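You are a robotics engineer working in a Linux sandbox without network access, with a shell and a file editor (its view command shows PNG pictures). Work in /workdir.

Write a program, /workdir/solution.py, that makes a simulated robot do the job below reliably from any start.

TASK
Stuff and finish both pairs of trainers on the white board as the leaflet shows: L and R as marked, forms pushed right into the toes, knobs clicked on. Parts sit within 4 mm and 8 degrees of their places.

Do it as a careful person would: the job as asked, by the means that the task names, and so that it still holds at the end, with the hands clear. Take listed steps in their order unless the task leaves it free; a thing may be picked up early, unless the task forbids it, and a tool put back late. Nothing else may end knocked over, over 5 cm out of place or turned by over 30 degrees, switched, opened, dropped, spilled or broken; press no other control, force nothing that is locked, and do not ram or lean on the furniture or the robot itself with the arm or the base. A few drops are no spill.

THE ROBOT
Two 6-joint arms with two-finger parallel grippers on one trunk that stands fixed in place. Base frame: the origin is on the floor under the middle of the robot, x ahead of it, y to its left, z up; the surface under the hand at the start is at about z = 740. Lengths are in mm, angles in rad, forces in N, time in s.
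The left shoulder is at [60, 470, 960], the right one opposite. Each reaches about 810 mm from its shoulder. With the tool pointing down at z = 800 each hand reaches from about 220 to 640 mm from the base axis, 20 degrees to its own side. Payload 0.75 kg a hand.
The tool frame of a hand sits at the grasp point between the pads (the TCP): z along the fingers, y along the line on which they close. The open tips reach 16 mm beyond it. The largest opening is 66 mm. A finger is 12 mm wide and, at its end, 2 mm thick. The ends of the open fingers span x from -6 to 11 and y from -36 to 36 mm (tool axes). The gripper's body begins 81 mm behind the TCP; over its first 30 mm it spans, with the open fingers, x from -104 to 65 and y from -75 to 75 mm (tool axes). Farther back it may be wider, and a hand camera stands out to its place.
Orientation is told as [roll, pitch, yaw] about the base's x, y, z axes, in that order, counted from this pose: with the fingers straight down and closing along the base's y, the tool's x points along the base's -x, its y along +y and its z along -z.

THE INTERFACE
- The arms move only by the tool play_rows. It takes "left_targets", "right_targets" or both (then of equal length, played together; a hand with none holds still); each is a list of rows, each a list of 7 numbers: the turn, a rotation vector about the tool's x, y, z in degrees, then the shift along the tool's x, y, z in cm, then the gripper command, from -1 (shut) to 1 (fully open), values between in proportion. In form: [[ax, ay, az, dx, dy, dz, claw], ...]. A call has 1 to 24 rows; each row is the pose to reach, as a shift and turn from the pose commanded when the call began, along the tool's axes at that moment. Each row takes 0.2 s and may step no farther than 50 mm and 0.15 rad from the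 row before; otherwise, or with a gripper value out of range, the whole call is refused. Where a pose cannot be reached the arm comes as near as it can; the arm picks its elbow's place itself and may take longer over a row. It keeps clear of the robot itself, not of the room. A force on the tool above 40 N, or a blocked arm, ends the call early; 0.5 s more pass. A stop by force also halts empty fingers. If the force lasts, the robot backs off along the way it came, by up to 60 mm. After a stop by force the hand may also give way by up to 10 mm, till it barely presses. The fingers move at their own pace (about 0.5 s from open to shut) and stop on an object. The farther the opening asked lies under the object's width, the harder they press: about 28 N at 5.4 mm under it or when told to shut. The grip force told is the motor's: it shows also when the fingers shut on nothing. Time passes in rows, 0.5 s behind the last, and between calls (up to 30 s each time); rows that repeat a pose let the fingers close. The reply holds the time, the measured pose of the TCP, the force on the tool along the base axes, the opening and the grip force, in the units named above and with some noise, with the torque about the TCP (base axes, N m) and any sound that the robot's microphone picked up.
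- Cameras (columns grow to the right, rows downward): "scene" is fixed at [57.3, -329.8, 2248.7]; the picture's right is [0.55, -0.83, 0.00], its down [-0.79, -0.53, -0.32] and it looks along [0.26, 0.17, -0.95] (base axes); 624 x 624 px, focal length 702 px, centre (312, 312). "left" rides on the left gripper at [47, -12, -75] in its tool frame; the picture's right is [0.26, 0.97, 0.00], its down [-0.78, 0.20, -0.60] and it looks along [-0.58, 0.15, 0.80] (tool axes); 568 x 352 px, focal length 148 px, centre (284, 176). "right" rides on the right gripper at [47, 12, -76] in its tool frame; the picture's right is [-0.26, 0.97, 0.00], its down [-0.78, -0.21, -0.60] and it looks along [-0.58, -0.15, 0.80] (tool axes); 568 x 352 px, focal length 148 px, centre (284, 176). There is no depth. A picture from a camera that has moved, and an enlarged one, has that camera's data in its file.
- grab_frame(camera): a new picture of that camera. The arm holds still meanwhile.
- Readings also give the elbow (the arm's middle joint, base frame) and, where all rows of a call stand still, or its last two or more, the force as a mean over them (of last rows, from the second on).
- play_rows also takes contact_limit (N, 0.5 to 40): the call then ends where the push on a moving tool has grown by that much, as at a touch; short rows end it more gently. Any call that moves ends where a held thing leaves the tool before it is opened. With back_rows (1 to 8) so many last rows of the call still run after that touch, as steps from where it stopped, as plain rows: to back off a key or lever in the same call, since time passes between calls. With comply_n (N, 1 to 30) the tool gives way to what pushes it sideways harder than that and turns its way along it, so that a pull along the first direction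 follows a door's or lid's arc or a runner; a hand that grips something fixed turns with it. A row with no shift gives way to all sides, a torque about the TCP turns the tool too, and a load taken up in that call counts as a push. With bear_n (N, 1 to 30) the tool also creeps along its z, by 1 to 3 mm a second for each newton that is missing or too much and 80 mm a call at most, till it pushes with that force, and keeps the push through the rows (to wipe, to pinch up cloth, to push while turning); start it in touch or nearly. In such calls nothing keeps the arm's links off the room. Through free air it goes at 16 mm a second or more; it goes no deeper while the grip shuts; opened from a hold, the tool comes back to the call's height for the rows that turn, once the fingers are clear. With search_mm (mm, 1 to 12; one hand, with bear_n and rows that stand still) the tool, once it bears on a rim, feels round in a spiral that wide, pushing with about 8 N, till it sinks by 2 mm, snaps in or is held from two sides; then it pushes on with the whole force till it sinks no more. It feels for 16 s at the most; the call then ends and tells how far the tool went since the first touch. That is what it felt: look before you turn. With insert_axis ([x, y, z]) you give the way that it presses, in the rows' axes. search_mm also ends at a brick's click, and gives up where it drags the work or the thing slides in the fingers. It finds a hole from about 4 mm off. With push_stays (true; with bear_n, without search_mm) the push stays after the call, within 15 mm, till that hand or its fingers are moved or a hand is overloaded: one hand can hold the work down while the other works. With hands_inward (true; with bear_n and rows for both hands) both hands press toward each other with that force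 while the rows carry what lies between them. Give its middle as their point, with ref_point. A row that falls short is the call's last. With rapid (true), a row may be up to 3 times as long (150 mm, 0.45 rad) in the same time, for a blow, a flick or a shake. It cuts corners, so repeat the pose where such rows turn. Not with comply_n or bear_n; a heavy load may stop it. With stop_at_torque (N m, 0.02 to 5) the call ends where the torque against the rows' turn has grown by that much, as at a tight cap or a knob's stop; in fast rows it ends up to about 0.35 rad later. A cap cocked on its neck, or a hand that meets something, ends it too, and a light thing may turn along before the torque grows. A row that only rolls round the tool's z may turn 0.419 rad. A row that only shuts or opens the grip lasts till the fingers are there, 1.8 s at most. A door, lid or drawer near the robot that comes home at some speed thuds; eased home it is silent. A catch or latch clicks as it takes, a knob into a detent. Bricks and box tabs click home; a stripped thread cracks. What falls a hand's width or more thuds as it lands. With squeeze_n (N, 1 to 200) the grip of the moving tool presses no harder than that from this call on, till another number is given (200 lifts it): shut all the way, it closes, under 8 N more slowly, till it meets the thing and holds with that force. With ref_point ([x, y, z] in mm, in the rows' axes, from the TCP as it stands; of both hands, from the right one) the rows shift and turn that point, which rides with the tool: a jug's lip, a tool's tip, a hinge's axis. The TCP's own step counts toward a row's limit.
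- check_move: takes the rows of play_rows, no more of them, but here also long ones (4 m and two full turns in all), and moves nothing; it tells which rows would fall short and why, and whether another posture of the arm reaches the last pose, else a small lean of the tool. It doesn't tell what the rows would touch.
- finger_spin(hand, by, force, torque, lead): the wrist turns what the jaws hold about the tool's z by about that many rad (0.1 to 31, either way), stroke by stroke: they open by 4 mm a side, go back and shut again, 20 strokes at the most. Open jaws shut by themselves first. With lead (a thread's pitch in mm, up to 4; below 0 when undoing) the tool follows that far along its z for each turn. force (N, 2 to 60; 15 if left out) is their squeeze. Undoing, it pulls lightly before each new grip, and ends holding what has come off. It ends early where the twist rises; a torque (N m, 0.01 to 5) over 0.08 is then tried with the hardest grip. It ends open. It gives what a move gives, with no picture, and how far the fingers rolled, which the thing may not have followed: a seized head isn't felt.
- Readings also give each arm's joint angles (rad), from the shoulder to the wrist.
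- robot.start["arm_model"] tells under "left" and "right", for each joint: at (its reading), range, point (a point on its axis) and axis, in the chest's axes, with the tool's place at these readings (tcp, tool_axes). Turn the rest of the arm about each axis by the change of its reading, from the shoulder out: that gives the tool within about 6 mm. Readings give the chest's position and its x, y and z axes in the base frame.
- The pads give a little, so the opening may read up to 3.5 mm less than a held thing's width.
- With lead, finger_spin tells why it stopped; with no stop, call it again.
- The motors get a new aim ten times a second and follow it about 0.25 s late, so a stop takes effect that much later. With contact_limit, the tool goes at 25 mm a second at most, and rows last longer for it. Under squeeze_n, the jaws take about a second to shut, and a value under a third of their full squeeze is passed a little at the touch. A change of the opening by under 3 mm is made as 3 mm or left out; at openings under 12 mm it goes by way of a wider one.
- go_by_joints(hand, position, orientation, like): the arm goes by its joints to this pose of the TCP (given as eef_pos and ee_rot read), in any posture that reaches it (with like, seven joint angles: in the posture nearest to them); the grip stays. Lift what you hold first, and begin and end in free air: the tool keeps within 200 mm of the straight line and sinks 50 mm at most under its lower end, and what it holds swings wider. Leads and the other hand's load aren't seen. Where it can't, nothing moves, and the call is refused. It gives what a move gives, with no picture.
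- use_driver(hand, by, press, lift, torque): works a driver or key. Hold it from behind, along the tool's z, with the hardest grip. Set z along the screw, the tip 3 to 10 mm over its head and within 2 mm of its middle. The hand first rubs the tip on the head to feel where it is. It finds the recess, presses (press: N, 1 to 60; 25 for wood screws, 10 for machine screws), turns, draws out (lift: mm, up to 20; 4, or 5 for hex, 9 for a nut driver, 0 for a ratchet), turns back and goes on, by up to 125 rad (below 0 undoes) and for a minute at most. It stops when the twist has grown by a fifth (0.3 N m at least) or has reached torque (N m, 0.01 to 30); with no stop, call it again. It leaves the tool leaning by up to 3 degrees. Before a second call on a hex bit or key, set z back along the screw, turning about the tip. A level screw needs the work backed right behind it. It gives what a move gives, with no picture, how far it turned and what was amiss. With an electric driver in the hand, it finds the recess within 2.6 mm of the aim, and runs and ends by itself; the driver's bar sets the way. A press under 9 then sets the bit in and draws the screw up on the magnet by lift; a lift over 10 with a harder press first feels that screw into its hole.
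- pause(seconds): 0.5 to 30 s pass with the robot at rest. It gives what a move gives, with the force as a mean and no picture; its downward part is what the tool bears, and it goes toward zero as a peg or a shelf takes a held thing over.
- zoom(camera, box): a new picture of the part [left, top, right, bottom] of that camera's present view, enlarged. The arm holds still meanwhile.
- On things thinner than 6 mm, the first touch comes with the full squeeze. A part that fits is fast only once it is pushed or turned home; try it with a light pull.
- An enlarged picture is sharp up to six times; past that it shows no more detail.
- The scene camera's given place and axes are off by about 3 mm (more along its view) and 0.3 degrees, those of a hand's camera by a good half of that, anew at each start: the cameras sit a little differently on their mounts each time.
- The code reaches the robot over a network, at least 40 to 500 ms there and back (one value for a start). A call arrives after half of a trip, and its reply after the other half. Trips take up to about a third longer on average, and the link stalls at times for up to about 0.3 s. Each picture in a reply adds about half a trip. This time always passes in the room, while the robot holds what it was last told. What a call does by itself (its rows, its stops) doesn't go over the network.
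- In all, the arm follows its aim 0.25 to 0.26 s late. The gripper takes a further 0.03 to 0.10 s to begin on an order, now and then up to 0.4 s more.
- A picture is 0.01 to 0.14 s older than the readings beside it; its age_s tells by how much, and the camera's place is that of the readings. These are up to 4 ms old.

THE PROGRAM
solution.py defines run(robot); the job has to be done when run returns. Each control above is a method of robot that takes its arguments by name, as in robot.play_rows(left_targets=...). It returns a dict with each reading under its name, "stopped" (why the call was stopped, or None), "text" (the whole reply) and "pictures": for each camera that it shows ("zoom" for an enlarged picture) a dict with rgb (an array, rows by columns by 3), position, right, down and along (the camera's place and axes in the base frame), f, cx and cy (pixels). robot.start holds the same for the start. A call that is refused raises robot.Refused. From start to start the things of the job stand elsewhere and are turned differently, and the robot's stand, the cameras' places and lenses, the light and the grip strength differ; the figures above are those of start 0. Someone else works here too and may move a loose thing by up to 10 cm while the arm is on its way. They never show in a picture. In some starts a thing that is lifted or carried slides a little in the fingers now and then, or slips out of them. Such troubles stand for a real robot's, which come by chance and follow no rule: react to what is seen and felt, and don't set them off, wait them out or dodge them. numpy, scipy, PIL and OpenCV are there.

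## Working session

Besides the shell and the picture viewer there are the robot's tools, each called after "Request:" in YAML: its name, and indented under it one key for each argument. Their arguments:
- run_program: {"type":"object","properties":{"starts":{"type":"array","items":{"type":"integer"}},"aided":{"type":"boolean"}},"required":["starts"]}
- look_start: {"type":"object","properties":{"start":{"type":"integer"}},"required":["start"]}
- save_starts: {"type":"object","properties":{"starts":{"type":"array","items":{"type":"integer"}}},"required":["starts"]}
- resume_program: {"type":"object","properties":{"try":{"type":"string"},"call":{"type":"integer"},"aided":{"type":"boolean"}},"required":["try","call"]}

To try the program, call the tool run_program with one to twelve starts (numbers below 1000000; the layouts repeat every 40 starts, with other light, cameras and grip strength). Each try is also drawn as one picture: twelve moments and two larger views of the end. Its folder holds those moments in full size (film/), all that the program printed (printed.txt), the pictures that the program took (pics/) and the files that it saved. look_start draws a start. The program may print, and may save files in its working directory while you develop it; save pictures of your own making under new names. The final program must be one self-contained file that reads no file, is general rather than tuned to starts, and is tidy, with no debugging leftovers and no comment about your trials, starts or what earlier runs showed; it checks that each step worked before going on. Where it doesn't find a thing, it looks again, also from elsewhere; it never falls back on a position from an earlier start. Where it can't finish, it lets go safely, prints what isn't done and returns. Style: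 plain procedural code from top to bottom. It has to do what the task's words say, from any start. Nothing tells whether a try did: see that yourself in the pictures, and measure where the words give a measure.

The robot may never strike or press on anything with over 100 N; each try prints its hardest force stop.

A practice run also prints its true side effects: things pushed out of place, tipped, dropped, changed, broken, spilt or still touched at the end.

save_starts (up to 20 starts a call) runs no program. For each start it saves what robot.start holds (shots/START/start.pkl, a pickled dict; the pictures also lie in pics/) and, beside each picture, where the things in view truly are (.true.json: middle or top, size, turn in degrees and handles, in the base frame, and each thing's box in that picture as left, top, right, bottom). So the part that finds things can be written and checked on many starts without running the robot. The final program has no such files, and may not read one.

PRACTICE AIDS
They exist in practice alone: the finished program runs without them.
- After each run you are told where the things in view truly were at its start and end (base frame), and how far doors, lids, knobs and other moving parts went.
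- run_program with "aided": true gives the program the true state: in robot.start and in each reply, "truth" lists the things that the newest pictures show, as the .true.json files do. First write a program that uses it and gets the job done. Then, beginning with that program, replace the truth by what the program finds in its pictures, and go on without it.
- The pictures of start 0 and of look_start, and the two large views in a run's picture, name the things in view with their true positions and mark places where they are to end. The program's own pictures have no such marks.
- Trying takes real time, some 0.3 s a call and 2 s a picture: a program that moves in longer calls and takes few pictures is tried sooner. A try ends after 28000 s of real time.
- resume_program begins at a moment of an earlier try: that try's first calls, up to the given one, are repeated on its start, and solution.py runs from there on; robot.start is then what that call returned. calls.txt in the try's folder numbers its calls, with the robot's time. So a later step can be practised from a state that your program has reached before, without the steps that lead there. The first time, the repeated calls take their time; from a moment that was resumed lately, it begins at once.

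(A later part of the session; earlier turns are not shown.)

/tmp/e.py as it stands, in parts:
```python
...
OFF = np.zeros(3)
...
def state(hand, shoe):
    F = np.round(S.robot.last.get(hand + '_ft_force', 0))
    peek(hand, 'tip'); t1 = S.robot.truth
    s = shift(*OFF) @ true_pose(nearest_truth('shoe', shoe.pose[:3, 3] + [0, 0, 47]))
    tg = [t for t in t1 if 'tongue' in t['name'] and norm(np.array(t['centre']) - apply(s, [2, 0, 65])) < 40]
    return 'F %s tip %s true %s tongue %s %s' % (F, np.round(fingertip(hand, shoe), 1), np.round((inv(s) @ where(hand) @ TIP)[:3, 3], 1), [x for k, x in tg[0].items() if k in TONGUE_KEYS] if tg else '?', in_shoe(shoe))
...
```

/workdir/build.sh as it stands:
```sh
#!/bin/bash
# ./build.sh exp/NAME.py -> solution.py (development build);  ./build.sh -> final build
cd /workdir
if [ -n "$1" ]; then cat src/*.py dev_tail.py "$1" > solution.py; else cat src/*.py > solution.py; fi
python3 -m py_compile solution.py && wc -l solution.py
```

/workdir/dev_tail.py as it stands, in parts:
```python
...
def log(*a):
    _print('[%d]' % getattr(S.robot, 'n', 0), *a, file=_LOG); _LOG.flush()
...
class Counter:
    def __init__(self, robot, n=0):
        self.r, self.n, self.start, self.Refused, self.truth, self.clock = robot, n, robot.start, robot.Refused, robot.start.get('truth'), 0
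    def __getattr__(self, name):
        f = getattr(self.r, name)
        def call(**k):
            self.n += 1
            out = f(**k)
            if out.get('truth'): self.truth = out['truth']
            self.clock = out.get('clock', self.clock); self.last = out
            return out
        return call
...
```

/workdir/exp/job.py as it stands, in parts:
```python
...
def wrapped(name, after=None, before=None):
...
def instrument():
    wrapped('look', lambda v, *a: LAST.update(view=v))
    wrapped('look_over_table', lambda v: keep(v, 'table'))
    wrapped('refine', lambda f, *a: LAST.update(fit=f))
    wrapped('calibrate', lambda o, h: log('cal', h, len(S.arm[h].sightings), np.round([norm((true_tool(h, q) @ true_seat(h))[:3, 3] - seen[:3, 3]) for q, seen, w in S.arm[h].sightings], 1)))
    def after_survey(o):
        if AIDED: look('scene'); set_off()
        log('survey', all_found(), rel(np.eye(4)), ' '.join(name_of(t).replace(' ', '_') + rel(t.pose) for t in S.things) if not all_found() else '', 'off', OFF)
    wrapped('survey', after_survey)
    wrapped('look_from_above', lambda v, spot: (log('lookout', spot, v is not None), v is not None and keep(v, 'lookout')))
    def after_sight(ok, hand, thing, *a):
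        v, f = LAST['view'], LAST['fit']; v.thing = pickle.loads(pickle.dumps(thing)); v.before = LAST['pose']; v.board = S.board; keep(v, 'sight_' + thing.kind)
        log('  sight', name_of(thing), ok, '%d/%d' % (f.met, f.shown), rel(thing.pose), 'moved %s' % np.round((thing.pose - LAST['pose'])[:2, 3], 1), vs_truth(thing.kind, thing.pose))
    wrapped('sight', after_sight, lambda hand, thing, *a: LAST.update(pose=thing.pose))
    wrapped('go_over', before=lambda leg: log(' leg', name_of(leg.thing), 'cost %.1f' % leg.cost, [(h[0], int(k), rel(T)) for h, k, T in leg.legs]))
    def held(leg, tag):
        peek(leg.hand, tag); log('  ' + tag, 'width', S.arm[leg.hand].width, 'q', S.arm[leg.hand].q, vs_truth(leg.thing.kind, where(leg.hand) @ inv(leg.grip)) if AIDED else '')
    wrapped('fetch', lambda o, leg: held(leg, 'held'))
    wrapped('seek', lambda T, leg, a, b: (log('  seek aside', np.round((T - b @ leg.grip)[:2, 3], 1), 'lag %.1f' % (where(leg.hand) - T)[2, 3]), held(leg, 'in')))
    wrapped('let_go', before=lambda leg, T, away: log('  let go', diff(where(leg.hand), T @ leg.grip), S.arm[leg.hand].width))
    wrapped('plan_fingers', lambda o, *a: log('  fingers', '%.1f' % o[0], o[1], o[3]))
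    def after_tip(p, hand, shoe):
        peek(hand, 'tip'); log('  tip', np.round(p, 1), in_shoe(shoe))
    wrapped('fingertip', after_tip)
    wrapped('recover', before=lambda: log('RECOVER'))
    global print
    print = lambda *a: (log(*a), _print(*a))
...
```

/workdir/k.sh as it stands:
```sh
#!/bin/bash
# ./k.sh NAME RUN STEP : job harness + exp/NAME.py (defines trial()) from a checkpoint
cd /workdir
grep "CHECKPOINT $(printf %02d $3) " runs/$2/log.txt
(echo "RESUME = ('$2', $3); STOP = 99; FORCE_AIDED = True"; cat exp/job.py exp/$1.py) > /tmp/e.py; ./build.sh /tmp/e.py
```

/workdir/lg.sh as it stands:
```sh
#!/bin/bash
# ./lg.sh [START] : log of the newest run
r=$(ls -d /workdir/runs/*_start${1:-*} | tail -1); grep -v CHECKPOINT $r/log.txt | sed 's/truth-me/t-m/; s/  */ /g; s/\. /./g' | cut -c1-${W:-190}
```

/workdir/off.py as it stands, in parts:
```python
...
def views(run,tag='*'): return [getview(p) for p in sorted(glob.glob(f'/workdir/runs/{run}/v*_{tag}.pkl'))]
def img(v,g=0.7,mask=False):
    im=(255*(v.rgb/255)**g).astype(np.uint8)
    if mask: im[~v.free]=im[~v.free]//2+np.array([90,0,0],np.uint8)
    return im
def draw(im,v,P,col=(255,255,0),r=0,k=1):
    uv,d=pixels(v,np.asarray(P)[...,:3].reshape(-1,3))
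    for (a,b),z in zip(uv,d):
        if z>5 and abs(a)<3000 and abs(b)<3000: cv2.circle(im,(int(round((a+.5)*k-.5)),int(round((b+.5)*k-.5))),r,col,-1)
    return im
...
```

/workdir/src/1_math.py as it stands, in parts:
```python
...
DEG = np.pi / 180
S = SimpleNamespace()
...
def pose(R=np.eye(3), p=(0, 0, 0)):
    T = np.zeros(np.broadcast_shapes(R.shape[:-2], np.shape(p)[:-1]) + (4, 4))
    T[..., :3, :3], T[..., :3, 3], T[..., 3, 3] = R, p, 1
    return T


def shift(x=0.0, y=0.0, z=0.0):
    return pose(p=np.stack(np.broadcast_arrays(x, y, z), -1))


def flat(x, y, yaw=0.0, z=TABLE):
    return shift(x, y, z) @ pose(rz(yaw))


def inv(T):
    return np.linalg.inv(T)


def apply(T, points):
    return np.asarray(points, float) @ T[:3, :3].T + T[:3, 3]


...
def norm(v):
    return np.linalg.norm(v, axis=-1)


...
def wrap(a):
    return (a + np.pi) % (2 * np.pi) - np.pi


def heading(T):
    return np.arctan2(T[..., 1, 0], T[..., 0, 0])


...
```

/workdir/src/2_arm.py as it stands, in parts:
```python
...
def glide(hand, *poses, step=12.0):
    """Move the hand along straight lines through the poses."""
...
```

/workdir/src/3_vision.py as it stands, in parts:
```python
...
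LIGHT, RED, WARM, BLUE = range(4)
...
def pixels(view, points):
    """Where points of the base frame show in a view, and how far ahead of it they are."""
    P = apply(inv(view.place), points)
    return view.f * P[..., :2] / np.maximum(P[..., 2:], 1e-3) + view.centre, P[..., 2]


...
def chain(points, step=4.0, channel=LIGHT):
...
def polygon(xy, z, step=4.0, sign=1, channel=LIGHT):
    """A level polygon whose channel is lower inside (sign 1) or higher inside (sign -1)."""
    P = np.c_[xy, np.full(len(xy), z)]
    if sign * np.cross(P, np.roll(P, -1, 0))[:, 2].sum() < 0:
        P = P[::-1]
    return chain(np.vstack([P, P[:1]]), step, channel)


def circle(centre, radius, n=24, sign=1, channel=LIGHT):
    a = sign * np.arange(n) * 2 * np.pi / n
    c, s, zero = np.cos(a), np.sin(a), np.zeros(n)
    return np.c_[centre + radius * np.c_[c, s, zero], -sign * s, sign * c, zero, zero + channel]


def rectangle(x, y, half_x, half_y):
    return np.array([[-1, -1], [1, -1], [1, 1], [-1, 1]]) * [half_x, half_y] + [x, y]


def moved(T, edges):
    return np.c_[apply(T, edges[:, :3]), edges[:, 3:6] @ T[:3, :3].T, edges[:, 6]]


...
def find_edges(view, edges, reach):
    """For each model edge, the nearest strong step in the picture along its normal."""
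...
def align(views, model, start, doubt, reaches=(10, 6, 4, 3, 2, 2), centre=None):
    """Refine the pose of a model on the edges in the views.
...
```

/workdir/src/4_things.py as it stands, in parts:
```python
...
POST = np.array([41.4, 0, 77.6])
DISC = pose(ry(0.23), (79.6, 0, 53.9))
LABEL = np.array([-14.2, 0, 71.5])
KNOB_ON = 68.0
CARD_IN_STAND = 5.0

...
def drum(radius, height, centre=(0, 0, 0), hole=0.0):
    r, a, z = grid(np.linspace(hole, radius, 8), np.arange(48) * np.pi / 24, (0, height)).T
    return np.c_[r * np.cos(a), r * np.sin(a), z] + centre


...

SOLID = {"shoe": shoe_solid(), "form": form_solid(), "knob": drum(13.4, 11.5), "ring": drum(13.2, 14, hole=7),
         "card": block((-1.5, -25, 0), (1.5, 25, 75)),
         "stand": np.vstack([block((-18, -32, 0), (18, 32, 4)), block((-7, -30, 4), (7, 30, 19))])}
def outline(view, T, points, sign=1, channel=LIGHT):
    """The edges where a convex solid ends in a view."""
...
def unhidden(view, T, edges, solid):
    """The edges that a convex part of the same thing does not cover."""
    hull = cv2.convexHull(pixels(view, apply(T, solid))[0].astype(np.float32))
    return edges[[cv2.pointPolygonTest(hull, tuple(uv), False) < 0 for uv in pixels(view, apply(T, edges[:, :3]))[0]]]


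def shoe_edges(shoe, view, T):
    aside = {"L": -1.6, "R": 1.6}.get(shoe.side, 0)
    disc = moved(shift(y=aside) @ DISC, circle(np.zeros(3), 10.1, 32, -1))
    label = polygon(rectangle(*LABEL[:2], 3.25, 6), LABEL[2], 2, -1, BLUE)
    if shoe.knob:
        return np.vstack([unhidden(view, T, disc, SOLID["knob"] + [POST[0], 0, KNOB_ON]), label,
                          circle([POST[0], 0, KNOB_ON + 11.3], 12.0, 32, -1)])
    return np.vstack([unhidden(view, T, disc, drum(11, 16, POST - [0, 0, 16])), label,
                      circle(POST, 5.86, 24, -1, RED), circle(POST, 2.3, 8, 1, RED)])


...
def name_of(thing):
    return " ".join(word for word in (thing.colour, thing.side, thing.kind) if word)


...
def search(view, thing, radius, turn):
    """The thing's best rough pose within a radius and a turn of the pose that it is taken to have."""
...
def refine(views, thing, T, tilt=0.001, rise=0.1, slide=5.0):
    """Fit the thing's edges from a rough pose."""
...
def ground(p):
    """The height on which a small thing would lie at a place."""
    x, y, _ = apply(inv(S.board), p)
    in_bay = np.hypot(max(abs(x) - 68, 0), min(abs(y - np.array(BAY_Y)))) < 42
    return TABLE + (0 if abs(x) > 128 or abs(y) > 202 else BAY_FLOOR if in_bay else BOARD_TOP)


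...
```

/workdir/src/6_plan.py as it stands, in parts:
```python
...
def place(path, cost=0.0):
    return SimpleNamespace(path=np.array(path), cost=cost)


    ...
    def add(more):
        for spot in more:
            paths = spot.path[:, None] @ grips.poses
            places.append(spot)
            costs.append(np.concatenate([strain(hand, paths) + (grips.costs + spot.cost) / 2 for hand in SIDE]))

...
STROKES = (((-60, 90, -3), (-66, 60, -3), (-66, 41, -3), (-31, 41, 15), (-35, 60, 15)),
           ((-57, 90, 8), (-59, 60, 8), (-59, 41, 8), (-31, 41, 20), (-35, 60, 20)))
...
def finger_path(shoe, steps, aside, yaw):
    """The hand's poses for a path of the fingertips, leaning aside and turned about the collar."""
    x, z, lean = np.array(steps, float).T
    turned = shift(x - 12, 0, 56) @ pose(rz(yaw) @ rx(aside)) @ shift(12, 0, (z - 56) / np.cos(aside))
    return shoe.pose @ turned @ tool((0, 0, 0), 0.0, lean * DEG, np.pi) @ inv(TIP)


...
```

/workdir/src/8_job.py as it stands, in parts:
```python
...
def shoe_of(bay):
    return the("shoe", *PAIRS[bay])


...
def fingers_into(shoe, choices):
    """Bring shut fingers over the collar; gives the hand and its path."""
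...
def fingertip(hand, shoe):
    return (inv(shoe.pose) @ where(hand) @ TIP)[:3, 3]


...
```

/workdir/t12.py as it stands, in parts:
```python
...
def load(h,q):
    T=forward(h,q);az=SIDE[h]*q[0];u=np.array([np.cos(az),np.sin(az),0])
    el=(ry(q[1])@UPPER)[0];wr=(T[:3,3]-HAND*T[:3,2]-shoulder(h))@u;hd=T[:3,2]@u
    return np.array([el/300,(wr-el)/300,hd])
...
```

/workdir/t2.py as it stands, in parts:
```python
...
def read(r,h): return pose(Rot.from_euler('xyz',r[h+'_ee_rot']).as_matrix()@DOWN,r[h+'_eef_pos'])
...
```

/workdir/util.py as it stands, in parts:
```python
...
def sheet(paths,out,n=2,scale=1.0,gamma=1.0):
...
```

View /workdir/w/a.png

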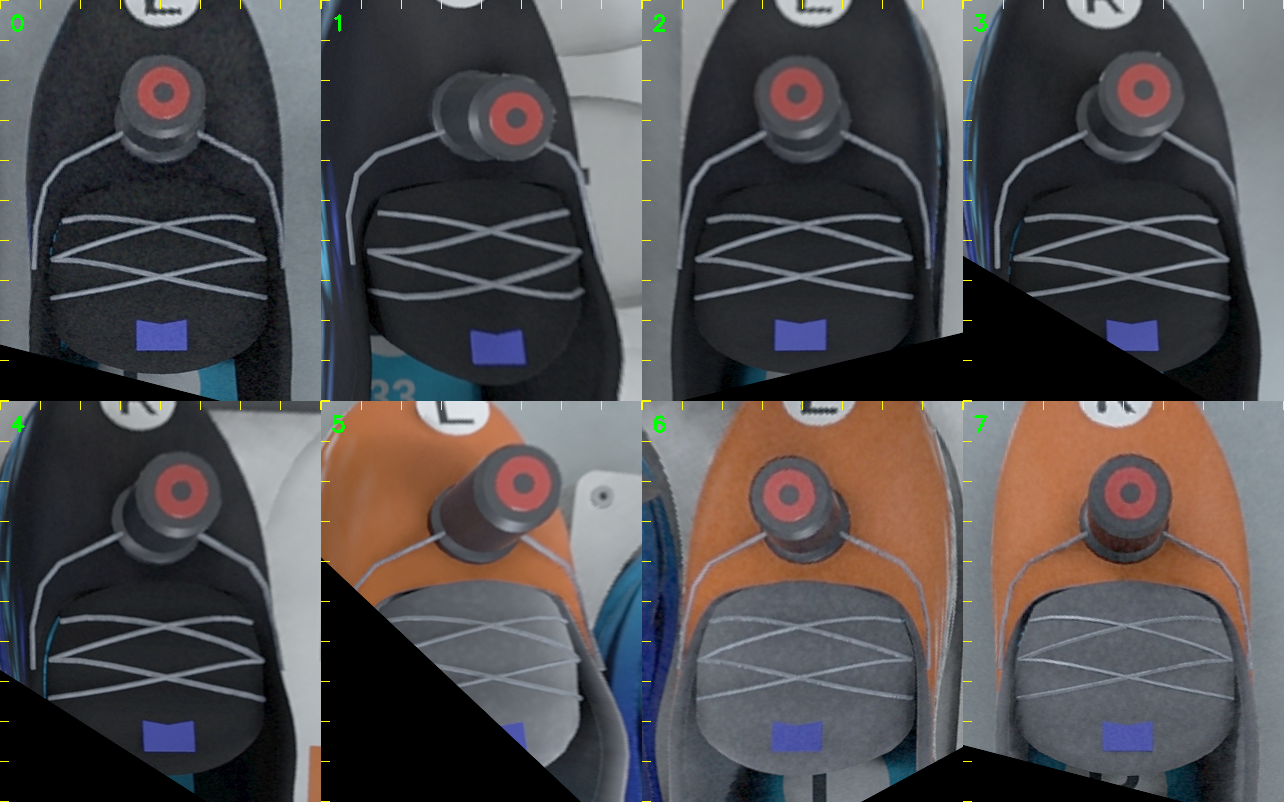

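```bash
cd /workdir && cat > t31.py <<'E'
exec(open('off.py').read())
V=[v for r in ('042_start0','042_start4','044_start4') for v in views(r,'sight_shoe')]
seen=set();U=[]
for v in V:
    t=v.thing
    if t.knob or np.allclose(t.pose,v.before): continue
    eye=apply(inv(t.pose),v.place[:3,3]); key=(t.colour,t.side,int(eye[0]//15),int(eye[1]//15))
    if key in seen: continue
    seen.add(key);U.append(v)
print(len(U))
L=[np.array([(15.5,24,63),(15,12,68),(13.5,0,69.5),(10,-14,68),(5,-27,62.)]),
   np.array([(5,27,62),(4,14,68),(1,0,70),(-2,-14,68),(-4.3,-27,63.)]),
   np.array([(36,11,63),(29,25,61),(24,29,59),(14,31,59),(4,31.5,59.)])]
def lines(L,w=.6):
    out=[]
    for P in L:
        for s in (1,-1):
            e=np.vstack([np.array([np.r_[a+(b-a)*u,(b-a)/norm(b-a),LIGHT] for u in (.2,.5,.8)]) for a,b in zip(P*[1,s,1],(P*[1,s,1])[1:])])
            n=np.cross([0,0,1.],e[:,3:6]);n/=norm(n)[:,None]
            out+=[np.c_[e[:,:3]+w*n,e[:,3:]],np.c_[e[:,:3]-w*n,-e[:,3:6],e[:,6]]]
    return np.vstack(out)
x=np.concatenate(L).ravel();x0=x.copy()
for it,reach in enumerate((7,5,4,3,3,2,2)):
    E=lines(x.reshape(3,5,3))
    H=[find_edges(v,moved(v.thing.pose,E),reach) for v in U]
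    def f(x):
        E=lines(x.reshape(3,5,3));r=[(x-x0)*np.tile([.05,.3,.05],15)]
        for v,(uv,n,w,vis) in zip(U,H):
            r.append(np.sum((uv-pixels(v,apply(v.thing.pose,E[:,:3]))[0])*n,1)*w*.5)
        return np.concatenate(r)
    x=least_squares(f,x,loss='cauchy',f_scale=.15*reach,max_nfev=8).x
    r=f(x)[45:];print(reach,np.median(abs(r[r!=0]))*2,(r!=0).mean())
    if it>=2:
        for v in U:
            E=lines(x.reshape(3,5,3))
            v.thing.pose=align([v],lambda view,T:np.vstack([shoe_edges(v.thing,view,T),E]),v.thing.pose,[.004,.004,.1,5,5,.3],(4,3,2),apply(v.thing.pose,POST)).pose
print(np.round(x.reshape(3,5,3),1).tolist())
ims=[draw(img(v),v,apply(v.thing.pose,lines(x.reshape(3,5,3),0)[:,:3]),(255,0,0)) for v in U[1:12:3]]
util.sheet(ims,'w/a.png',2,1)
E
OMP_NUM_THREADS=1 python3 t31.py
```

```text
20
7 0.5659870110379861 0.8756944444444444
5 0.4851431871144486 0.8975694444444444
4 0.43767936388107576 0.8649305555555555
3 0.2716254317163518 0.8506944444444444
3 0.27493093394107393 0.8666666666666667
2 0.21982142935184823 0.7795138888888888
2 0.2276462381194952 0.7857638888888889
[[[16.0, 24.0, 63.2], [15.9, 14.4, 66.8], [13.8, 1.8, 68.9], [9.3, -14.7, 69.1], [6.0, -27.0, 63.9]], [[5.9, 27.0, 63.9], [4.1, 15.7, 68.6], [-0.3, -3.7, 70.0], [-2.6, -15.3, 69.4], [-4.1, -27.0, 64.3]], [[36.5, 11.0, 65.2], [30.8, 24.6, 62.4], [25.4, 29.2, 61.2], [14.7, 31.6, 61.4], [4.9, 31.6, 64.2]]]
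```

View /workdir/w/a.png

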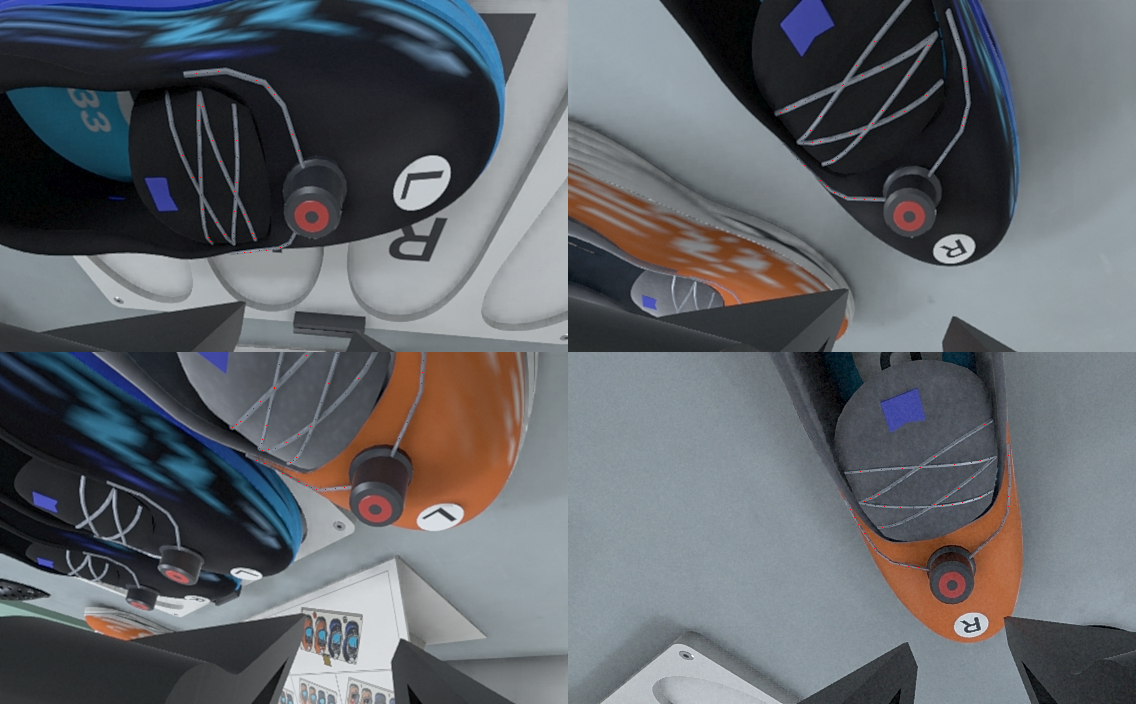

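```bash
cd /workdir && python3 - <<'E'
s=open('src/4_things.py').read()
s=s.replace('''def shoe_edges(shoe, view, T):
    aside = {"L": -1.6, "R": 1.6}.get(shoe.side, 0)
    disc = moved(shift(y=aside) @ DISC, circle(np.zeros(3), 10.1, 32, -1))
    label = polygon(rectangle(*LABEL[:2], 3.25, 6), LABEL[2], 2, -1, BLUE)
    if shoe.knob:
        return np.vstack([unhidden(view, T, disc, SOLID["knob"] + [POST[0], 0, KNOB_ON]), label,
                          circle([POST[0], 0, KNOB_ON + 11.3], 12.0, 32, -1)])
    return np.vstack([unhidden(view, T, disc, drum(11, 16, POST - [0, 0, 16])), label,
                      circle(POST, 5.86, 24, -1, RED), circle(POST, 2.3, 8, 1, RED)])
''','''def lace_edges():
    """Both sides of the light laces and of the cord around the tongue."""
    middle = np.vstack([chain(np.array(lace) * [1, side, 1], 9) for lace in LACES for side in (1, -1)])
    across = np.c_[0.6 * np.cross([0, 0, 1], middle[:, 3:6]), np.zeros((len(middle), 4))]
    return np.vstack([middle + across, (middle - across) * [1, 1, 1, -1, -1, -1, 1]])


SHOE_MARKS = np.vstack([lace_edges(), polygon(rectangle(*LABEL[:2], 3.25, 6), LABEL[2], 2, -1, BLUE)])


def shoe_edges(shoe, view, T):
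    aside = {"L": -1.6, "R": 1.6}.get(shoe.side, 0)
    marks = np.vstack([moved(shift(y=aside) @ DISC, circle(np.zeros(3), 10.1, 32, -1)), SHOE_MARKS])
    if shoe.knob:
        knob = SOLID["knob"] + [POST[0], 0, KNOB_ON]
        return np.vstack([unhidden(view, T, marks, 1.15 * knob - 0.15 * POST), outline(view, T, knob, -1)[::2]])
    return np.vstack([unhidden(view, T, marks, drum(12, 16, POST - [0, 0, 16])),
                      circle(POST, 5.86, 24, -1, RED), circle(POST, 2.3, 8, 1, RED)])
''')
s=s.replace('''KNOB_ON = 68.0
''','''LACES = (((16, 24, 63.2), (15.9, 14.4, 66.8), (13.8, 1.8, 68.9), (9.3, -14.7, 69.1), (6, -27, 63.9)),
         ((5.9, 27, 63.9), (4.1, 15.7, 68.6), (-0.3, -3.7, 70), (-2.6, -15.3, 69.4), (-4.1, -27, 64.3)),
         ((36.5, 11, 65.2), (30.8, 24.6, 62.4), (25.4, 29.2, 61.2), (14.7, 31.6, 61.4), (4.9, 31.6, 64.2)))
KNOB_ON = 68.0
''')
s=s.replace('''"knob": drum(13.4, 11.5), "ring": drum(13.2, 14, hole=7),
         "card"''','''"knob": np.vstack([drum(13.4, 10), drum(12, 11.5)]),
         "ring": drum(13.2, 14, hole=7), "card"''')
open('src/4_things.py','w').write(s)
E
cat > t32.py <<'E'
exec(open('off.py').read())
rows=[]
for r in sys.argv[1:]:
  ck=sorted(glob.glob(f'runs/{r}/ck_*.pkl'))[-1]; vars(S).update(pickle.load(open(ck,'rb'))[1]); OFF=S.off
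  last=None
  for v in views(r,'sight_shoe'):
    t=v.thing; tr=min([x for x in v.truth if x['name'].endswith('trainer')],key=lambda x:norm(np.array(x['centre'])-t.pose[:3,3]))
    key=(tuple(tr['centre']),tr['yaw'],tuple(np.round(v.place[:3,3]/8)))
    if key==last: continue
    last=key
    t.pose=v.before
    f=refine([v],t,search(v,t,7,.1),.05,4)
    if f.share<.5: f=max(f,refine([v],t,search(v,t,18,.4),.05,4),key=lambda f:f.met)
    c=np.array(tr['centre'])+OFF-apply(f.pose,[0,0,47]); yaw=wrap(heading(f.pose)-(tr['yaw']+90)*DEG)/DEG
    tilt=np.arccos(min(1,f.pose[2,2]))/DEG
    g=refine([v],t,flat(*f.pose[:2,3],heading(f.pose),ground(f.pose[:3,3]) if tr['foot_top_z'][0]<755 else 756),.004,.3);c2=np.array(tr['centre'])+OFF-apply(g.pose,[0,0,47])
    print(v.call,name_of(t)[:8],'K'*t.knob,'%d/%d'%(f.met,f.shown),np.round(c,1),'yaw %.1f tilt %d/%.1f'%(yaw,tr['tilt'],tilt),'| flat',g.met,np.round(c2[:2],1),'%.1f'%(wrap(heading(g.pose)-(tr['yaw']+90)*DEG)/DEG))
E
OMP_NUM_THREADS=1 python3 t32.py 042_start0 044_start4 | sed 's/  */ /g'
```

```text
47 black L 118/146 [ 0.2 -0.8 0.2] yaw 0.5 tilt 0/0.5 | flat 117 [ 0.2 -0.9] 0.5
66 black L 116/142 [ 0.4 -0.5 0. ] yaw 0.1 tilt 0/0.5 | flat 118 [ 0.6 -0.5] -0.0
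85 black L 116/146 [ 0.4 -1.3 0.3] yaw -0.2 tilt 0/0.5 | flat 114 [ 0.5 -1.4] -0.2
98 black L 110/146 [ 0.2 -0.7 0.4] yaw 0.4 tilt 0/0.4 | flat 112 [ 0.3 -0.8] 0.4
100 black R 120/143 [ 1.3 -0.1 -0.2] yaw -0.0 tilt 0/0.4 | flat 121 [ 1.4 -0.1] -0.1
116 black R 122/144 [0.5 0.8 0.2] yaw -0.0 tilt 0/0.4 | flat 121 [0.5 0.8] -0.1
133 black R 123/139 [0.1 0.8 0.5] yaw -0.1 tilt 0/0.4 | flat 117 [0.2 0.8] -0.1
149 black R 123/146 [-0.5 -0.1 0.1] yaw -0.1 tilt 0/0.5 | flat 124 [-0.4 0. ] -0.1
164 black R 121/144 [0.8 0.8 0.4] yaw 0.4 tilt 0/0.5 | flat 123 [0.8 0.8] 0.4
166 orange L 95/119 [ 0.8 -0.6 -0.3] yaw -0.3 tilt 0/0.4 | flat 95 [ 0.7 -0.6] -0.2
184 orange L 124/146 [ 0.7 -0.5 0.1] yaw 0.0 tilt 0/0.4 | flat 120 [ 0.7 -0.6] 0.0
198 orange L 117/146 [ 0.4 -0.4 0.6] yaw 0.3 tilt 0/0.5 | flat 116 [ 0.5 -0.4] 0.4
209 orange L 114/146 [ 0.4 -0.6 -0.1] yaw 0.2 tilt 0/0.4 | flat 108 [ 0.4 -0.7] 0.2
222 orange L 123/146 [-0.4 -0.5 0.5] yaw -0.0 tilt 0/0.5 | flat 118 [-0.3 -0.6] -0.0
224 orange R 111/146 [-0.7 -1.6 -0.2] yaw -0.0 tilt 0/0.2 | flat 108 [-0.7 -1.7] 0.0
237 orange R 114/138 [-0.2 0.2 0.1] yaw 0.7 tilt 2/1.0 | flat 31 [-1.6 0.6] 1.0
250 orange R 124/146 [-0.1 0.3 0.2] yaw 0.7 tilt 2/1.1 | flat 33 [-1.7 -0. ] 0.9
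263 orange R 121/146 [-0.2 0.4 0.1] yaw 0.7 tilt 2/1.0 | flat 27 [-1.8 -0.2] 0.9
276 orange R 118/146 [-0.2 0.4 0. ] yaw 0.6 tilt 2/1.2 | flat 26 [-1.1 -0.3] 0.4
172 orange R 103/146 [-1.5 -1.2 -0.3] yaw 0.1 tilt 0/0.2 | flat 107 [-1.6 -1.1] 0.1
188 orange R 106/146 [-0.6 -0.2 0.4] yaw 0.8 tilt 0/0.7 | flat 110 [-0.4 -0. ] 0.8
246 black L 123/144 [-0.5 -1.3 0.9] yaw -0.4 tilt 0/0.5 | flat 117 [-0.2 -1.4] -0.3
255 black L 123/146 [-0.6 -1.4 1. ] yaw 0.4 tilt 0/0.5 | flat 125 [-0.3 -1.4] 0.4
264 black L 124/146 [-0.3 -0.8 1.3] yaw -0.2 tilt 0/0.6 | flat 118 [ 0. -0.9] -0.2
283 black L 130/146 [ 0.4 -0.5 1.2] yaw -0.0 tilt 0/0.5 | flat 120 [ 0.7 -0.5] 0.0
348 black R 114/141 [-0.3 -0.2 1.5] yaw 0.0 tilt 0/0.5 | flat 115 [ 0.3 -0.1] 0.0
360 black R 112/140 [-0. 0.1 1.4] yaw 0.0 tilt 0/0.4 | flat 110 [0.5 0.2] -0.0
370 black R 112/142 [-1.1 -0.1 1.3] yaw 0.1 tilt 0/0.4 | flat 107 [-0.7 0. ] 0.1
380 black R 131/144 [ 0.3 0. -0.2] yaw 0.0 tilt 0/0.4 | flat 129 [0.3 0.1] 0.1
388 black R 123/144 [ 0.5 -0.1 0.1] yaw 0.2 tilt 0/0.4 | flat 129 [0.5 0. ] 0.2
415 black R 110/137 [-0.4 -0.8 0.7] yaw -0.2 tilt 0/0.4 | flat 109 [-0.2 -0.7] -0.2
436 black R 116/140 [0. 0.1 0.8] yaw -0.0 tilt 0/0.4 | flat 116 [0.3 0.2] -0.1
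502 orange L 93/137 [-0.8 -1.2 0.8] yaw 0.1 tilt 0/0.2 | flat 82 [-0.5 -1.2] 0.0
512 orange L 112/133 [-1.1 -2. 0.6] yaw -0.5 tilt 0/0.4 | flat 110 [-1. -2.] -0.4
522 orange L 116/136 [-0.9 -2.1 0.4] yaw 0.3 tilt 0/0.3 | flat 107 [-0.8 -2.1] 0.4
553 orange L 109/126 [-0.5 -1.7 0.6] yaw -0.1 tilt 0/0.4 | flat 108 [-0.4 -1.7] -0.1
564 orange L 120/136 [-0.6 -1.7 0.4] yaw -0.2 tilt 0/0.5 | flat 107 [-0.5 -1.7] -0.1
584 orange L 109/134 [-0.5 -1.9 0.3] yaw -0.1 tilt 0/0.4 | flat 111 [-0.5 -1.9] -0.1
593 orange L 109/136 [-0.9 -1.9 0.6] yaw -0.2 tilt 0/0.4 | flat 113 [-0.7 -1.9] -0.2
613 orange L 108/133 [-0.9 -2. 0.1] yaw -0.2 tilt 0/0.4 | flat 111 [-0.9 -2. ] -0.1
627 orange L 110/128 [-0.6 -1.7 0.7] yaw -0.2 tilt 0/0.4 | flat 103 [-0.4 -1.6] -0.1
644 orange L 109/128 [-0.5 -1.3 1.1] yaw -0.3 tilt 0/0.5 | flat 103 [-0.1 -1.3] -0.2
730 orange R 97/140 [-1. -0.4 0.4] yaw -0.2 tilt 2/2.1 | flat 52 [-0.8 -0.2] -0.3
749 orange R 112/141 [-0.9 -0.7 0.4] yaw 0.7 tilt 2/2.1 | flat 59 [-0.6 -0.3] 0.5
790 orange R 101/146 [-0.5 -0.3 1.3] yaw 0.7 tilt 0/0.5 | flat 101 [-0.1 -0.2] 0.7
801 orange R 106/146 [-0.8 -0.9 0.6] yaw 0.3 tilt 0/0.6 | flat 106 [-0.6 -0.8] 0.2
804 orange R 107/146 [-0.4 -0.9 1. ] yaw 0.3 tilt 0/0.6 | flat 99 [-0.3 -0.8] 0.3
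823 orange R 115/146 [-0.7 -0.8 0.6] yaw 0.1 tilt 0/0.7 | flat 106 [-0.5 -0.7] 0.1
836 black L 84/99 [ 0.6 -0.3 -0.6] yaw 0.0 tilt 0/0.4 | flat 82 [ 0.5 -0.5] -0.0
849 black L K 117/143 [ 0.6 -0.7 0.3] yaw 0.6 tilt 0/0.4 | flat 118 [ 0.7 -0.7] 0.6
859 black R 82/102 [-0.1 0.3 -0.1] yaw -0.1 tilt 0/0.2 | flat 84 [-0.1 0.4] -0.1
872 black R K 101/121 [ 0. 0.7 -0.9] yaw 0.8 tilt 0/0.2 | flat 102 [-0.2 0.7] 0.8
892 black R K 97/134 [0.3 0.3 0.7] yaw 0.5 tilt 0/0.1 | flat 97 [0.6 0.3] 0.5
907 orange L 77/95 [-0.4 -1.9 -1. ] yaw -0.1 tilt 0/0.4 | flat 78 [-0.8 -1.9] -0.1
919 orange L K 92/118 [ 0.1 -1.4 0.2] yaw 0.3 tilt 2/2.6 | flat 49 [-0.8 -1.6] 0.0
933 orange L K 91/117 [-0.2 -1.7 0.3] yaw 0.3 tilt 2/2.7 | flat 33 [ 0.5 -1.5] 0.5
948 orange L K 95/127 [-0.7 -1.3 -0.7] yaw -0.4 tilt 0/1.0 | flat 93 [-1. -1.4] -0.3
966 orange L K 93/121 [-0.3 -1.4 -0.2] yaw 0.3 tilt 0/1.1 | flat 91 [-0.4 -1.4] 0.4
982 orange L K 81/119 [-0.8 -1.6 -0.9] yaw -0.5 tilt 0/1.0 | flat 89 [-1.1 -1.7] -0.4
997 orange L K 85/124 [-0.4 -1.9 -0.5] yaw -0.2 tilt 4/4.5 | flat 28 [ 2.4 -0.3] 1.1
1011 orange L K 90/117 [-0.2 -1.8 -0.1] yaw -0.2 tilt 4/4.5 | flat 29 [ 2.3 -0.5] 0.7
1025 orange L K 91/116 [ 0.4 -1.3 -0.4] yaw -0.1 tilt 4/4.7 | flat 27 [3.7 0.5] 1.0
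1039 orange L K 94/119 [-0.1 -1.6 -0.4] yaw -0.1 tilt 4/4.5 | flat 31 [3.1 0.2] 1.3
```

```bash
cd /workdir && cat > exp/f3.py <<'E'

def trial():
    shoe = shoe_of(0)
    hand, path = fingers_into(shoe, STROKES)
    def at(x, z, lean): return finger_path(shoe, [(x, z, lean)], 0., 0.)[0]
    def form_x():
        s = state(hand, shoe); return s[s.index('shoe'):]
    def stroke(name, a, b, step=3.5):
        glide(hand, at(a[0], 58, a[2]), step=9); glide(hand, at(*a), step=4); z = fingertip(hand, shoe)
        glide(hand, at(*b), step=step); e = fingertip(hand, shoe); F = np.round(S.robot.last[hand + '_ft_force'])
        glide(hand, at(e[0], 60, b[2]), step=6)
        log('STROKE', name, np.round(z), np.round(e), F, form_x())
    for name, a, b, step in (('const0', (-64, 41, 0), (-36, 41, 0), 3.5), ('const10', (-60, 41, 10), (-32, 41, 10), 3.5), ('light', (-64, 46, 0), (-36, 46, 0), 3.5),
                             ('heavy', (-64, 34, 0), (-36, 34, 0), 3.5), ('fast', (-64, 41, 0), (-36, 41, 0), 12), ('slow', (-64, 41, 0), (-36, 41, 0), 1.2),
                             ('desc', (-64, 47, 0), (-36, 33, 0), 3.5), ('asc', (-64, 33, 0), (-36, 47, 0), 3.5), ('unlean', (-60, 41, 12), (-38, 41, -6), 3.5), ('cur', (-64, 41, -3), (-36, 41, 15), 3.5)):
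        stroke(name, a, b, step)
        stroke(' back', (-36, 41, 0), (-64, 41, 0))
    glide(hand, path[0])
E
./k.sh f3 044_start4 7
```

```text
[204] CHECKPOINT 07 call 204 clock 392.3
1854 solution.py
```

Request:
resume_program:
  try: "044_start4"
  call: 204
  aided: true

```text
start 4: the program ran to its end; ended at 407 s after 7 calls; force stops 0; side effects: kids form1 is still touched; picture: runs/048_start4/film.png
truly, at the start (base frame, mm): small black trainer middle [555.0, -238.0, 787.0], turned -92.0 degrees; small shoe form middle [279.0, 430.0, 756.0], turned 134.0 degrees; small black trainer middle [517.0, 418.0, 787.0], turned -78.0 degrees; small shoe form middle [322.0, 282.0, 756.0], turned 176.0 degrees; small orange trainer middle [518.0, 279.0, 787.0], turned -86.0 degrees; small shoe form middle [348.0, -262.0, 756.0], turned 30.0 degrees; small orange trainer middle [535.0, -459.0, 787.0], turned -37.0 degrees; small shoe form middle [346.0, -470.0, 756.0], turned 162.0 degrees; black size ring middle [324.0, -105.0, 747.0], turned 1.0 degrees; orange size ring middle [315.0, -33.0, 747.0], turned 50.0 degrees; yellow lot card middle [312.0, -163.0, 782.0], turned -5.0 degrees; lacing knob middle [339.0, 122.0, 746.0], turned -93.0 degrees; lacing knob middle [312.0, 194.0, 746.0], turned 67.0 degrees; lacing knob middle [335.0, 60.0, 746.0], turned 130.0 degrees; lacing knob middle [283.0, 55.0, 746.0], turned -167.0 degrees; card stand middle [312.0, -163.0, 749.0], turned -5.0 degrees
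truly, at the end (base frame, mm): small black trainer middle [490.0, 165.0, 795.0], turned -90.0 degrees; small shoe form middle [279.0, 430.0, 756.0], turned 134.0 degrees; small black trainer middle [490.0, 65.0, 795.0], turned -91.0 degrees; small shoe form middle [460.0, 165.0, 783.0], turned -89.0 degrees; small orange trainer middle [490.0, -34.0, 795.0], turned -90.0 degrees; small shoe form middle [348.0, -262.0, 756.0], turned 30.0 degrees; small orange trainer middle [489.0, -136.0, 795.0], turned -89.0 degrees; small shoe form middle [346.0, -470.0, 756.0], turned 162.0 degrees; black size ring middle [324.0, -105.0, 747.0], turned 1.0 degrees; orange size ring middle [315.0, -33.0, 747.0], turned 50.0 degrees; yellow lot card middle [312.0, -163.0, 782.0], turned -5.0 degrees; lacing knob middle [339.0, 122.0, 746.0], turned -93.0 degrees; lacing knob middle [312.0, 194.0, 746.0], turned 67.0 degrees; lacing knob middle [335.0, 60.0, 746.0], turned 130.0 degrees; lacing knob middle [283.0, 55.0, 746.0], turned -167.0 degrees; small black left trainer tongue middle [492.0, 166.0, 812.0], turned to -0.1 degrees (shut -40.0, open 75.0)
truly, parts that move: small orange left trainer tongue turns from -40 (shut) to 75 (open) degrees: 0.2 at the start, 0.2 to 0.2 on the way, 0.2 at the end; small orange right trainer tongue turns from -40 (shut) to 75 (open) degrees: 0 at the start, 0 to 0.3 on the way, 0.2 at the end; small black left trainer tongue turns from -40 (shut) to 75 (open) degrees: 0.7 at the start, -0.2 to 52.2 on the way, -0.1 at the end
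^^^^^^^^^^^
  File "solution.py", line 1846, in stroke
    glide(hand, at(*b), step=step); e = fingertip(hand, shoe); F = np.round(S.robot.last[hand + '_ft_force'])
                                                                            ~~~~~~~~~~~~^^^^^^^^^^^^^^^^^^^^
KeyError: 'left_ft_force'
```

```bash
cd /workdir && ./lg.sh | grep "STROKE\|Error\|Trouble" | sed 's/STROKE//; s/ tilt 0//g'
```

```text
KeyError: 'left_ft_force'
```

```bash
cd /workdir && python3 - <<'E'
s=open('exp/job.py').read()
s=s.replace("    wrapped('fingertip', after_tip)\n","")
open('exp/job.py','w').write(s)
s=open('dev_tail.py').read()
s=s.replace("self.last = out\n","self.last = out if 'left_ft_force' in out else self.last\n").replace("robot.start.get('truth'), 0\n","robot.start.get('truth'), 0\n        self.last = robot.start\n")
open('dev_tail.py','w').write(s)
E
./k.sh f3 044_start4 7
```

```text
[204] CHECKPOINT 07 call 204 clock 392.3
1854 solution.py
```

Request:
resume_program:
  try: "044_start4"
  call: 204
  aided: true

```text
start 4: the program ran to its end; ended at 563 s after 103 calls; force stops 0; side effects: none; picture: runs/049_start4/film.png
truly, at the start (base frame, mm): small black trainer middle [555.0, -238.0, 787.0], turned -92.0 degrees; small shoe form middle [279.0, 430.0, 756.0], turned 134.0 degrees; small black trainer middle [517.0, 418.0, 787.0], turned -78.0 degrees; small shoe form middle [322.0, 282.0, 756.0], turned 176.0 degrees; small orange trainer middle [518.0, 279.0, 787.0], turned -86.0 degrees; small shoe form middle [348.0, -262.0, 756.0], turned 30.0 degrees; small orange trainer middle [535.0, -459.0, 787.0], turned -37.0 degrees; small shoe form middle [346.0, -470.0, 756.0], turned 162.0 degrees; black size ring middle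 [324.0, -105.0, 747.0], turned 1.0 degrees; orange size ring middle [315.0, -33.0, 747.0], turned 50.0 degrees; yellow lot card middle [312.0, -163.0, 782.0], turned -5.0 degrees; lacing knob middle [339.0, 122.0, 746.0], turned -93.0 degrees; lacing knob middle [312.0, 194.0, 746.0], turned 67.0 degrees; lacing knob middle [335.0, 60.0, 746.0], turned 130.0 degrees; lacing knob middle [283.0, 55.0, 746.0], turned -167.0 degrees; card stand middle [312.0, -163.0, 749.0], turned -5.0 degrees
truly, at the end (base frame, mm): small black trainer middle [487.0, 164.0, 795.0], turned -89.0 degrees; small shoe form middle [279.0, 430.0, 756.0], turned 134.0 degrees; small black trainer middle [490.0, 65.0, 795.0], turned -91.0 degrees; small shoe form middle [453.0, 164.0, 783.0], turned -81.0 degrees; small orange trainer middle [490.0, -34.0, 795.0], turned -90.0 degrees; small shoe form middle [348.0, -262.0, 756.0], turned 30.0 degrees; small orange trainer middle [489.0, -136.0, 795.0], turned -89.0 degrees; black size ring middle [324.0, -105.0, 747.0], turned 1.0 degrees; orange size ring middle [315.0, -33.0, 747.0], turned 50.0 degrees; yellow lot card middle [312.0, -163.0, 782.0], turned -5.0 degrees; lacing knob middle [339.0, 122.0, 746.0], turned -93.0 degrees; lacing knob middle [312.0, 194.0, 746.0], turned 67.0 degrees; lacing knob middle [335.0, 60.0, 746.0], turned 130.0 degrees; lacing knob middle [283.0, 55.0, 746.0], turned -167.0 degrees; small black left trainer tongue middle [489.0, 164.0, 812.0], turned to -0.3 degrees (shut -40.0, open 75.0); small black right trainer tongue middle [492.0, 65.0, 813.0], turned to 0.6 degrees (shut -40.0, open 75.0)
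truly, parts that move: small black left trainer tongue turns from -40 (shut) to 75 (open) degrees: -0.2 at the start, -8.4 to 3.9 on the way, -0.3 at the end; small black right trainer tongue turns from -40 (shut) to 75 (open) degrees: 0.6 at the start, 0.6 to 0.6 on the way, 0.6 at the end
```

```bash
cd /workdir && ./lg.sh | grep "STROKE\|Error\|Trouble" | sed 's/STROKE//; s/ tilt 0//g'
```

```text
[211]  const0 [-62.-1.50.] [-36.-5.49.] [-13.6.9.] shoe (4.3 149.4 8.0 @-0.1) form [-29.-1.35.] yaw 1
[216]  back [-34.-0.48.] [-56.-1.51.] [16.-9.1.] shoe (3.3 149.4 8.0 @-0.1) form [-37.0.35.] yaw 2
[221]  const10 [-57.-1.51.] [-32.-4.47.] [-13.8.7.] shoe (4.3 149.4 8.0 @0.9) form [-34.-0.35.] yaw 1
[226]  back [-34.-1.47.] [-57.-1.51.] [15.-9.2.] shoe (2.3 149.4 8.0 @0.9) form [-37.2.35.] yaw 3
[231]  light [-63.-1.50.] [-37.-2.48.] [-12.9.4.] shoe (2.3 149.4 8.0 @0.9) form [-31.-0.35.] yaw 4
[236]  back [-34.-0.47.] [-56.0.51.] [16.-9.0.] shoe (1.3 148.4 8.0 @0.9) form [-38.3.35.] yaw 5
[241]  heavy [-62.-2.50.] [-35.-6.46.] [-16.10.14.] shoe (2.3 149.4 8.0 @-0.1) form [-35.0.35.] yaw 6
[246]  back [-35.-1.47.] [-55.-1.50.] [16.-9.1.] shoe (-0.7 148.4 8.0 @-0.1) form [-37.2.35.] yaw 5
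[251]  fast [-63.-2.50.] [-36.-4.48.] [-17.10.8.] shoe (0.3 148.4 8.0 @-0.1) form [-30.0.35.] yaw 5
[256]  back [-36.0.47.] [-55.-0.51.] [ 17.-10.2.] shoe (-0.7 148.4 8.0 @-0.1) form [-36.1.35.] yaw 7
[261]  slow [-61.-2.50.] [-37.-4.47.] [-17.10.8.] shoe (0.3 148.4 8.0 @-0.1) form [-33.0.35.] yaw 7
[266]  back [-36.-1.46.] [-56.-0.51.] [17.-9.-0.] shoe (-0.7 148.4 8.0 @0.9) form [-36.2.35.] yaw 5
[271]  desc [-64.-2.51.] [-36.-7.47.] [-20.10.17.] shoe (1.3 149.4 8.0 @-0.1) form [-30.-1.35.] yaw 6
[276]  back [-35.-1.47.] [-55.-0.51.] [15.-7.-0.] shoe (-0.7 149.4 8.0 @-0.1) form [-35.1.35.] yaw 7
[281]  asc [-62.-2.50.] [-37.-1.48.] [-16.10.4.] shoe (0.3 148.4 8.0 @-0.1) form [-28.-1.35.] yaw 7
[286]  back [-35.-1.47.] [-56.-1.51.] [12.-6.0.] shoe (-0.7 148.4 8.0 @-0.1) form [-34.0.35.] yaw 9
[291]  unlean [-58.-1.51.] [-39.-3.47.] [-18.10.8.] shoe (0.3 148.4 8.0 @-0.1) form [-33.-1.35.] yaw 9
[296]  back [-35.-1.46.] [-57.-1.51.] [ 16.-10.1.] shoe (0.3 148.4 8.0 @0.9) form [-35.1.35.] yaw 7
[301]  cur [-62.-1.51.] [-34.-3.48.] [ 11.-10.-0.] shoe (0.3 147.4 8.0 @0.9) form [-30.-0.35.] yaw 8
[306]  back [-35.-0.47.] [-57.1.51.] [15.-8.1.] shoe (0.3 148.4 8.0 @0.9) form [-34.1.35.] yaw 8
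```

```bash
cd /workdir && cat > exp/f3.py <<'E'

def trial():
    shoe = shoe_of(0)
    hand, path = fingers_into(shoe, STROKES)
    def at(x, z, lean): return finger_path(shoe, [(x, z, lean)], 0., 0.)[0]
    def form_x():
        s = state(hand, shoe); return s[s.index('shoe'):]
    def stroke(name, a, b, step=3.5):
        glide(hand, at(a[0], 58, a[2]), step=9); glide(hand, at(*a), step=4); z = fingertip(hand, shoe)
        if z[2] < 45: log('STROKE behind', z, form_x()); return True
        glide(hand, at(*b), step=step); e = fingertip(hand, shoe)
        glide(hand, at(e[0], 60, b[2]), step=6)
        log('STROKE', name, np.round(z), np.round(e), form_x())
    for name, a, b, step in (('f10', (-61, 41, 10), (-30, 45, 10), 16), ('vf10', (-61, 38, 10), (-28, 47, 10), 40), ('f0', (-68, 40, 0), (-36, 46, 0), 16)):
        for i in range(4):
            if stroke(name, a, b, step): break
        glide(hand, at(-60, 60, 5))
        for i in range(3): stroke(' back', (-38, 38, 0), (-70, 44, 0), 16) if i == 2 else (glide(hand, at(-38, 58, 0)), glide(hand, at(-38, 38, 0), step=4), glide(hand, at(-70, 44, 0), step=16), glide(hand, at(-62, 60, 0)))
    glide(hand, path[0])
E
./k.sh f3 044_start4 7
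```

```text
[204] CHECKPOINT 07 call 204 clock 392.3
1855 solution.py
```

Request:
resume_program:
  try: "044_start4"
  call: 204
  aided: true

```text
start 4: the program ran to its end; ended at 527 s after 91 calls; force stops 0; side effects: none; picture: runs/050_start4/film.png
truly, at the start (base frame, mm): small black trainer middle [555.0, -238.0, 787.0], turned -92.0 degrees; small shoe form middle [279.0, 430.0, 756.0], turned 134.0 degrees; small black trainer middle [517.0, 418.0, 787.0], turned -78.0 degrees; small shoe form middle [322.0, 282.0, 756.0], turned 176.0 degrees; small orange trainer middle [518.0, 279.0, 787.0], turned -86.0 degrees; small shoe form middle [348.0, -262.0, 756.0], turned 30.0 degrees; small orange trainer middle [535.0, -459.0, 787.0], turned -37.0 degrees; small shoe form middle [346.0, -470.0, 756.0], turned 162.0 degrees; black size ring middle [324.0, -105.0, 747.0], turned 1.0 degrees; orange size ring middle [315.0, -33.0, 747.0], turned 50.0 degrees; yellow lot card middle [312.0, -163.0, 782.0], turned -5.0 degrees; lacing knob middle [339.0, 122.0, 746.0], turned -93.0 degrees; lacing knob middle [312.0, 194.0, 746.0], turned 67.0 degrees; lacing knob middle [335.0, 60.0, 746.0], turned 130.0 degrees; lacing knob middle [283.0, 55.0, 746.0], turned -167.0 degrees; card stand middle [312.0, -163.0, 749.0], turned -5.0 degrees
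truly, at the end (base frame, mm): small black trainer middle [488.0, 164.0, 795.0], turned -88.0 degrees; small shoe form middle [279.0, 430.0, 756.0], turned 134.0 degrees; small black trainer middle [490.0, 65.0, 795.0], turned -91.0 degrees; small shoe form middle [474.0, 165.0, 783.0], turned -77.0 degrees; small orange trainer middle [490.0, -34.0, 795.0], turned -90.0 degrees; small shoe form middle [348.0, -262.0, 756.0], turned 30.0 degrees; small orange trainer middle [489.0, -136.0, 795.0], turned -89.0 degrees; black size ring middle [324.0, -105.0, 747.0], turned 1.0 degrees; orange size ring middle [315.0, -33.0, 747.0], turned 50.0 degrees; yellow lot card middle [312.0, -163.0, 782.0], turned -5.0 degrees; lacing knob middle [339.0, 122.0, 746.0], turned -93.0 degrees; lacing knob middle [312.0, 194.0, 746.0], turned 67.0 degrees; lacing knob middle [335.0, 60.0, 746.0], turned 130.0 degrees; lacing knob middle [283.0, 55.0, 746.0], turned -167.0 degrees; small black left trainer tongue middle [490.0, 165.0, 813.0], turned to 0.6 degrees (shut -40.0, open 75.0); small black right trainer tongue middle [492.0, 65.0, 813.0], turned to 0.6 degrees (shut -40.0, open 75.0)
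truly, parts that move: small black left trainer tongue turns from -40 (shut) to 75 (open) degrees: -0.2 at the start, -0.2 to 7.3 on the way, 0.6 at the end; small black right trainer tongue turns from -40 (shut) to 75 (open) degrees: 0.6 at the start, 0.6 to 0.6 on the way, 0.6 at the end
```

```bash
cd /workdir && ./lg.sh | grep "STROKE\|Error\|Trouble" | sed 's/STROKE//; s/ tilt 0//g'
```

```text
[214]  f10 [-59.-1.51.] [-30.-2.48.] shoe (3.3 150.4 8.0 @-0.1) form [-32.-1.35.] yaw 1
[219]  f10 [-59.-1.51.] [-29.-3.49.] shoe (3.3 149.4 8.0 @-0.1) form [-25.-1.35.] yaw 1
[224]  f10 [-58.-1.51.] [-31.-5.51.] shoe (10.3 148.4 8.0 @0.9) form [-21.-1.35.] yaw 1
[229]  f10 [-58.-2.51.] [-31.-5.51.] shoe (11.3 148.4 8.0 @0.9) form [-15.-1.35.] yaw 1
[243]  back [-36.-1.50.] [-65.-1.50.] shoe (8.3 146.4 8.0 @-0.1) form [-30.-1.35.] yaw 4
[248]  vf10 [-58.-2.51.] [-29.-2.51.] shoe (11.3 146.4 8.0 @0.9) form [-23.0.35.] yaw 5
[253]  vf10 [-55.-1.48.] [-28.2.47.] shoe (11.3 144.4 7.0 @1.9) tilt 1 form [-17.-0.36.] yaw 12 tilt 1
[258]  vf10 [-57.-3.47.] [-26.2.47.] shoe (11.3 144.4 7.0 @1.9) tilt 1 form [-10.-1.36.] yaw 11 tilt 1
[263]  vf10 [-57.-4.46.] [-29.0.47.] shoe (11.3 144.4 7.0 @1.9) tilt 1 form [-2.1.36.] yaw 11 tilt 1
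[277]  back [-36.-1.50.] [-68.-0.45.] shoe (1.3 148.4 8.0 @1.9) form [-6.1.35.] yaw 12
[280]  behind [-66.5 -1.28 41.51] shoe (0.3 148.4 8.0 @1.9) form [-5.1.35.] yaw 12
[294]  back [-34.-1.51.] [-66.-3.52.] shoe (1.3 148.4 8.0 @1.9) form [-14.1.35.] yaw 11
```

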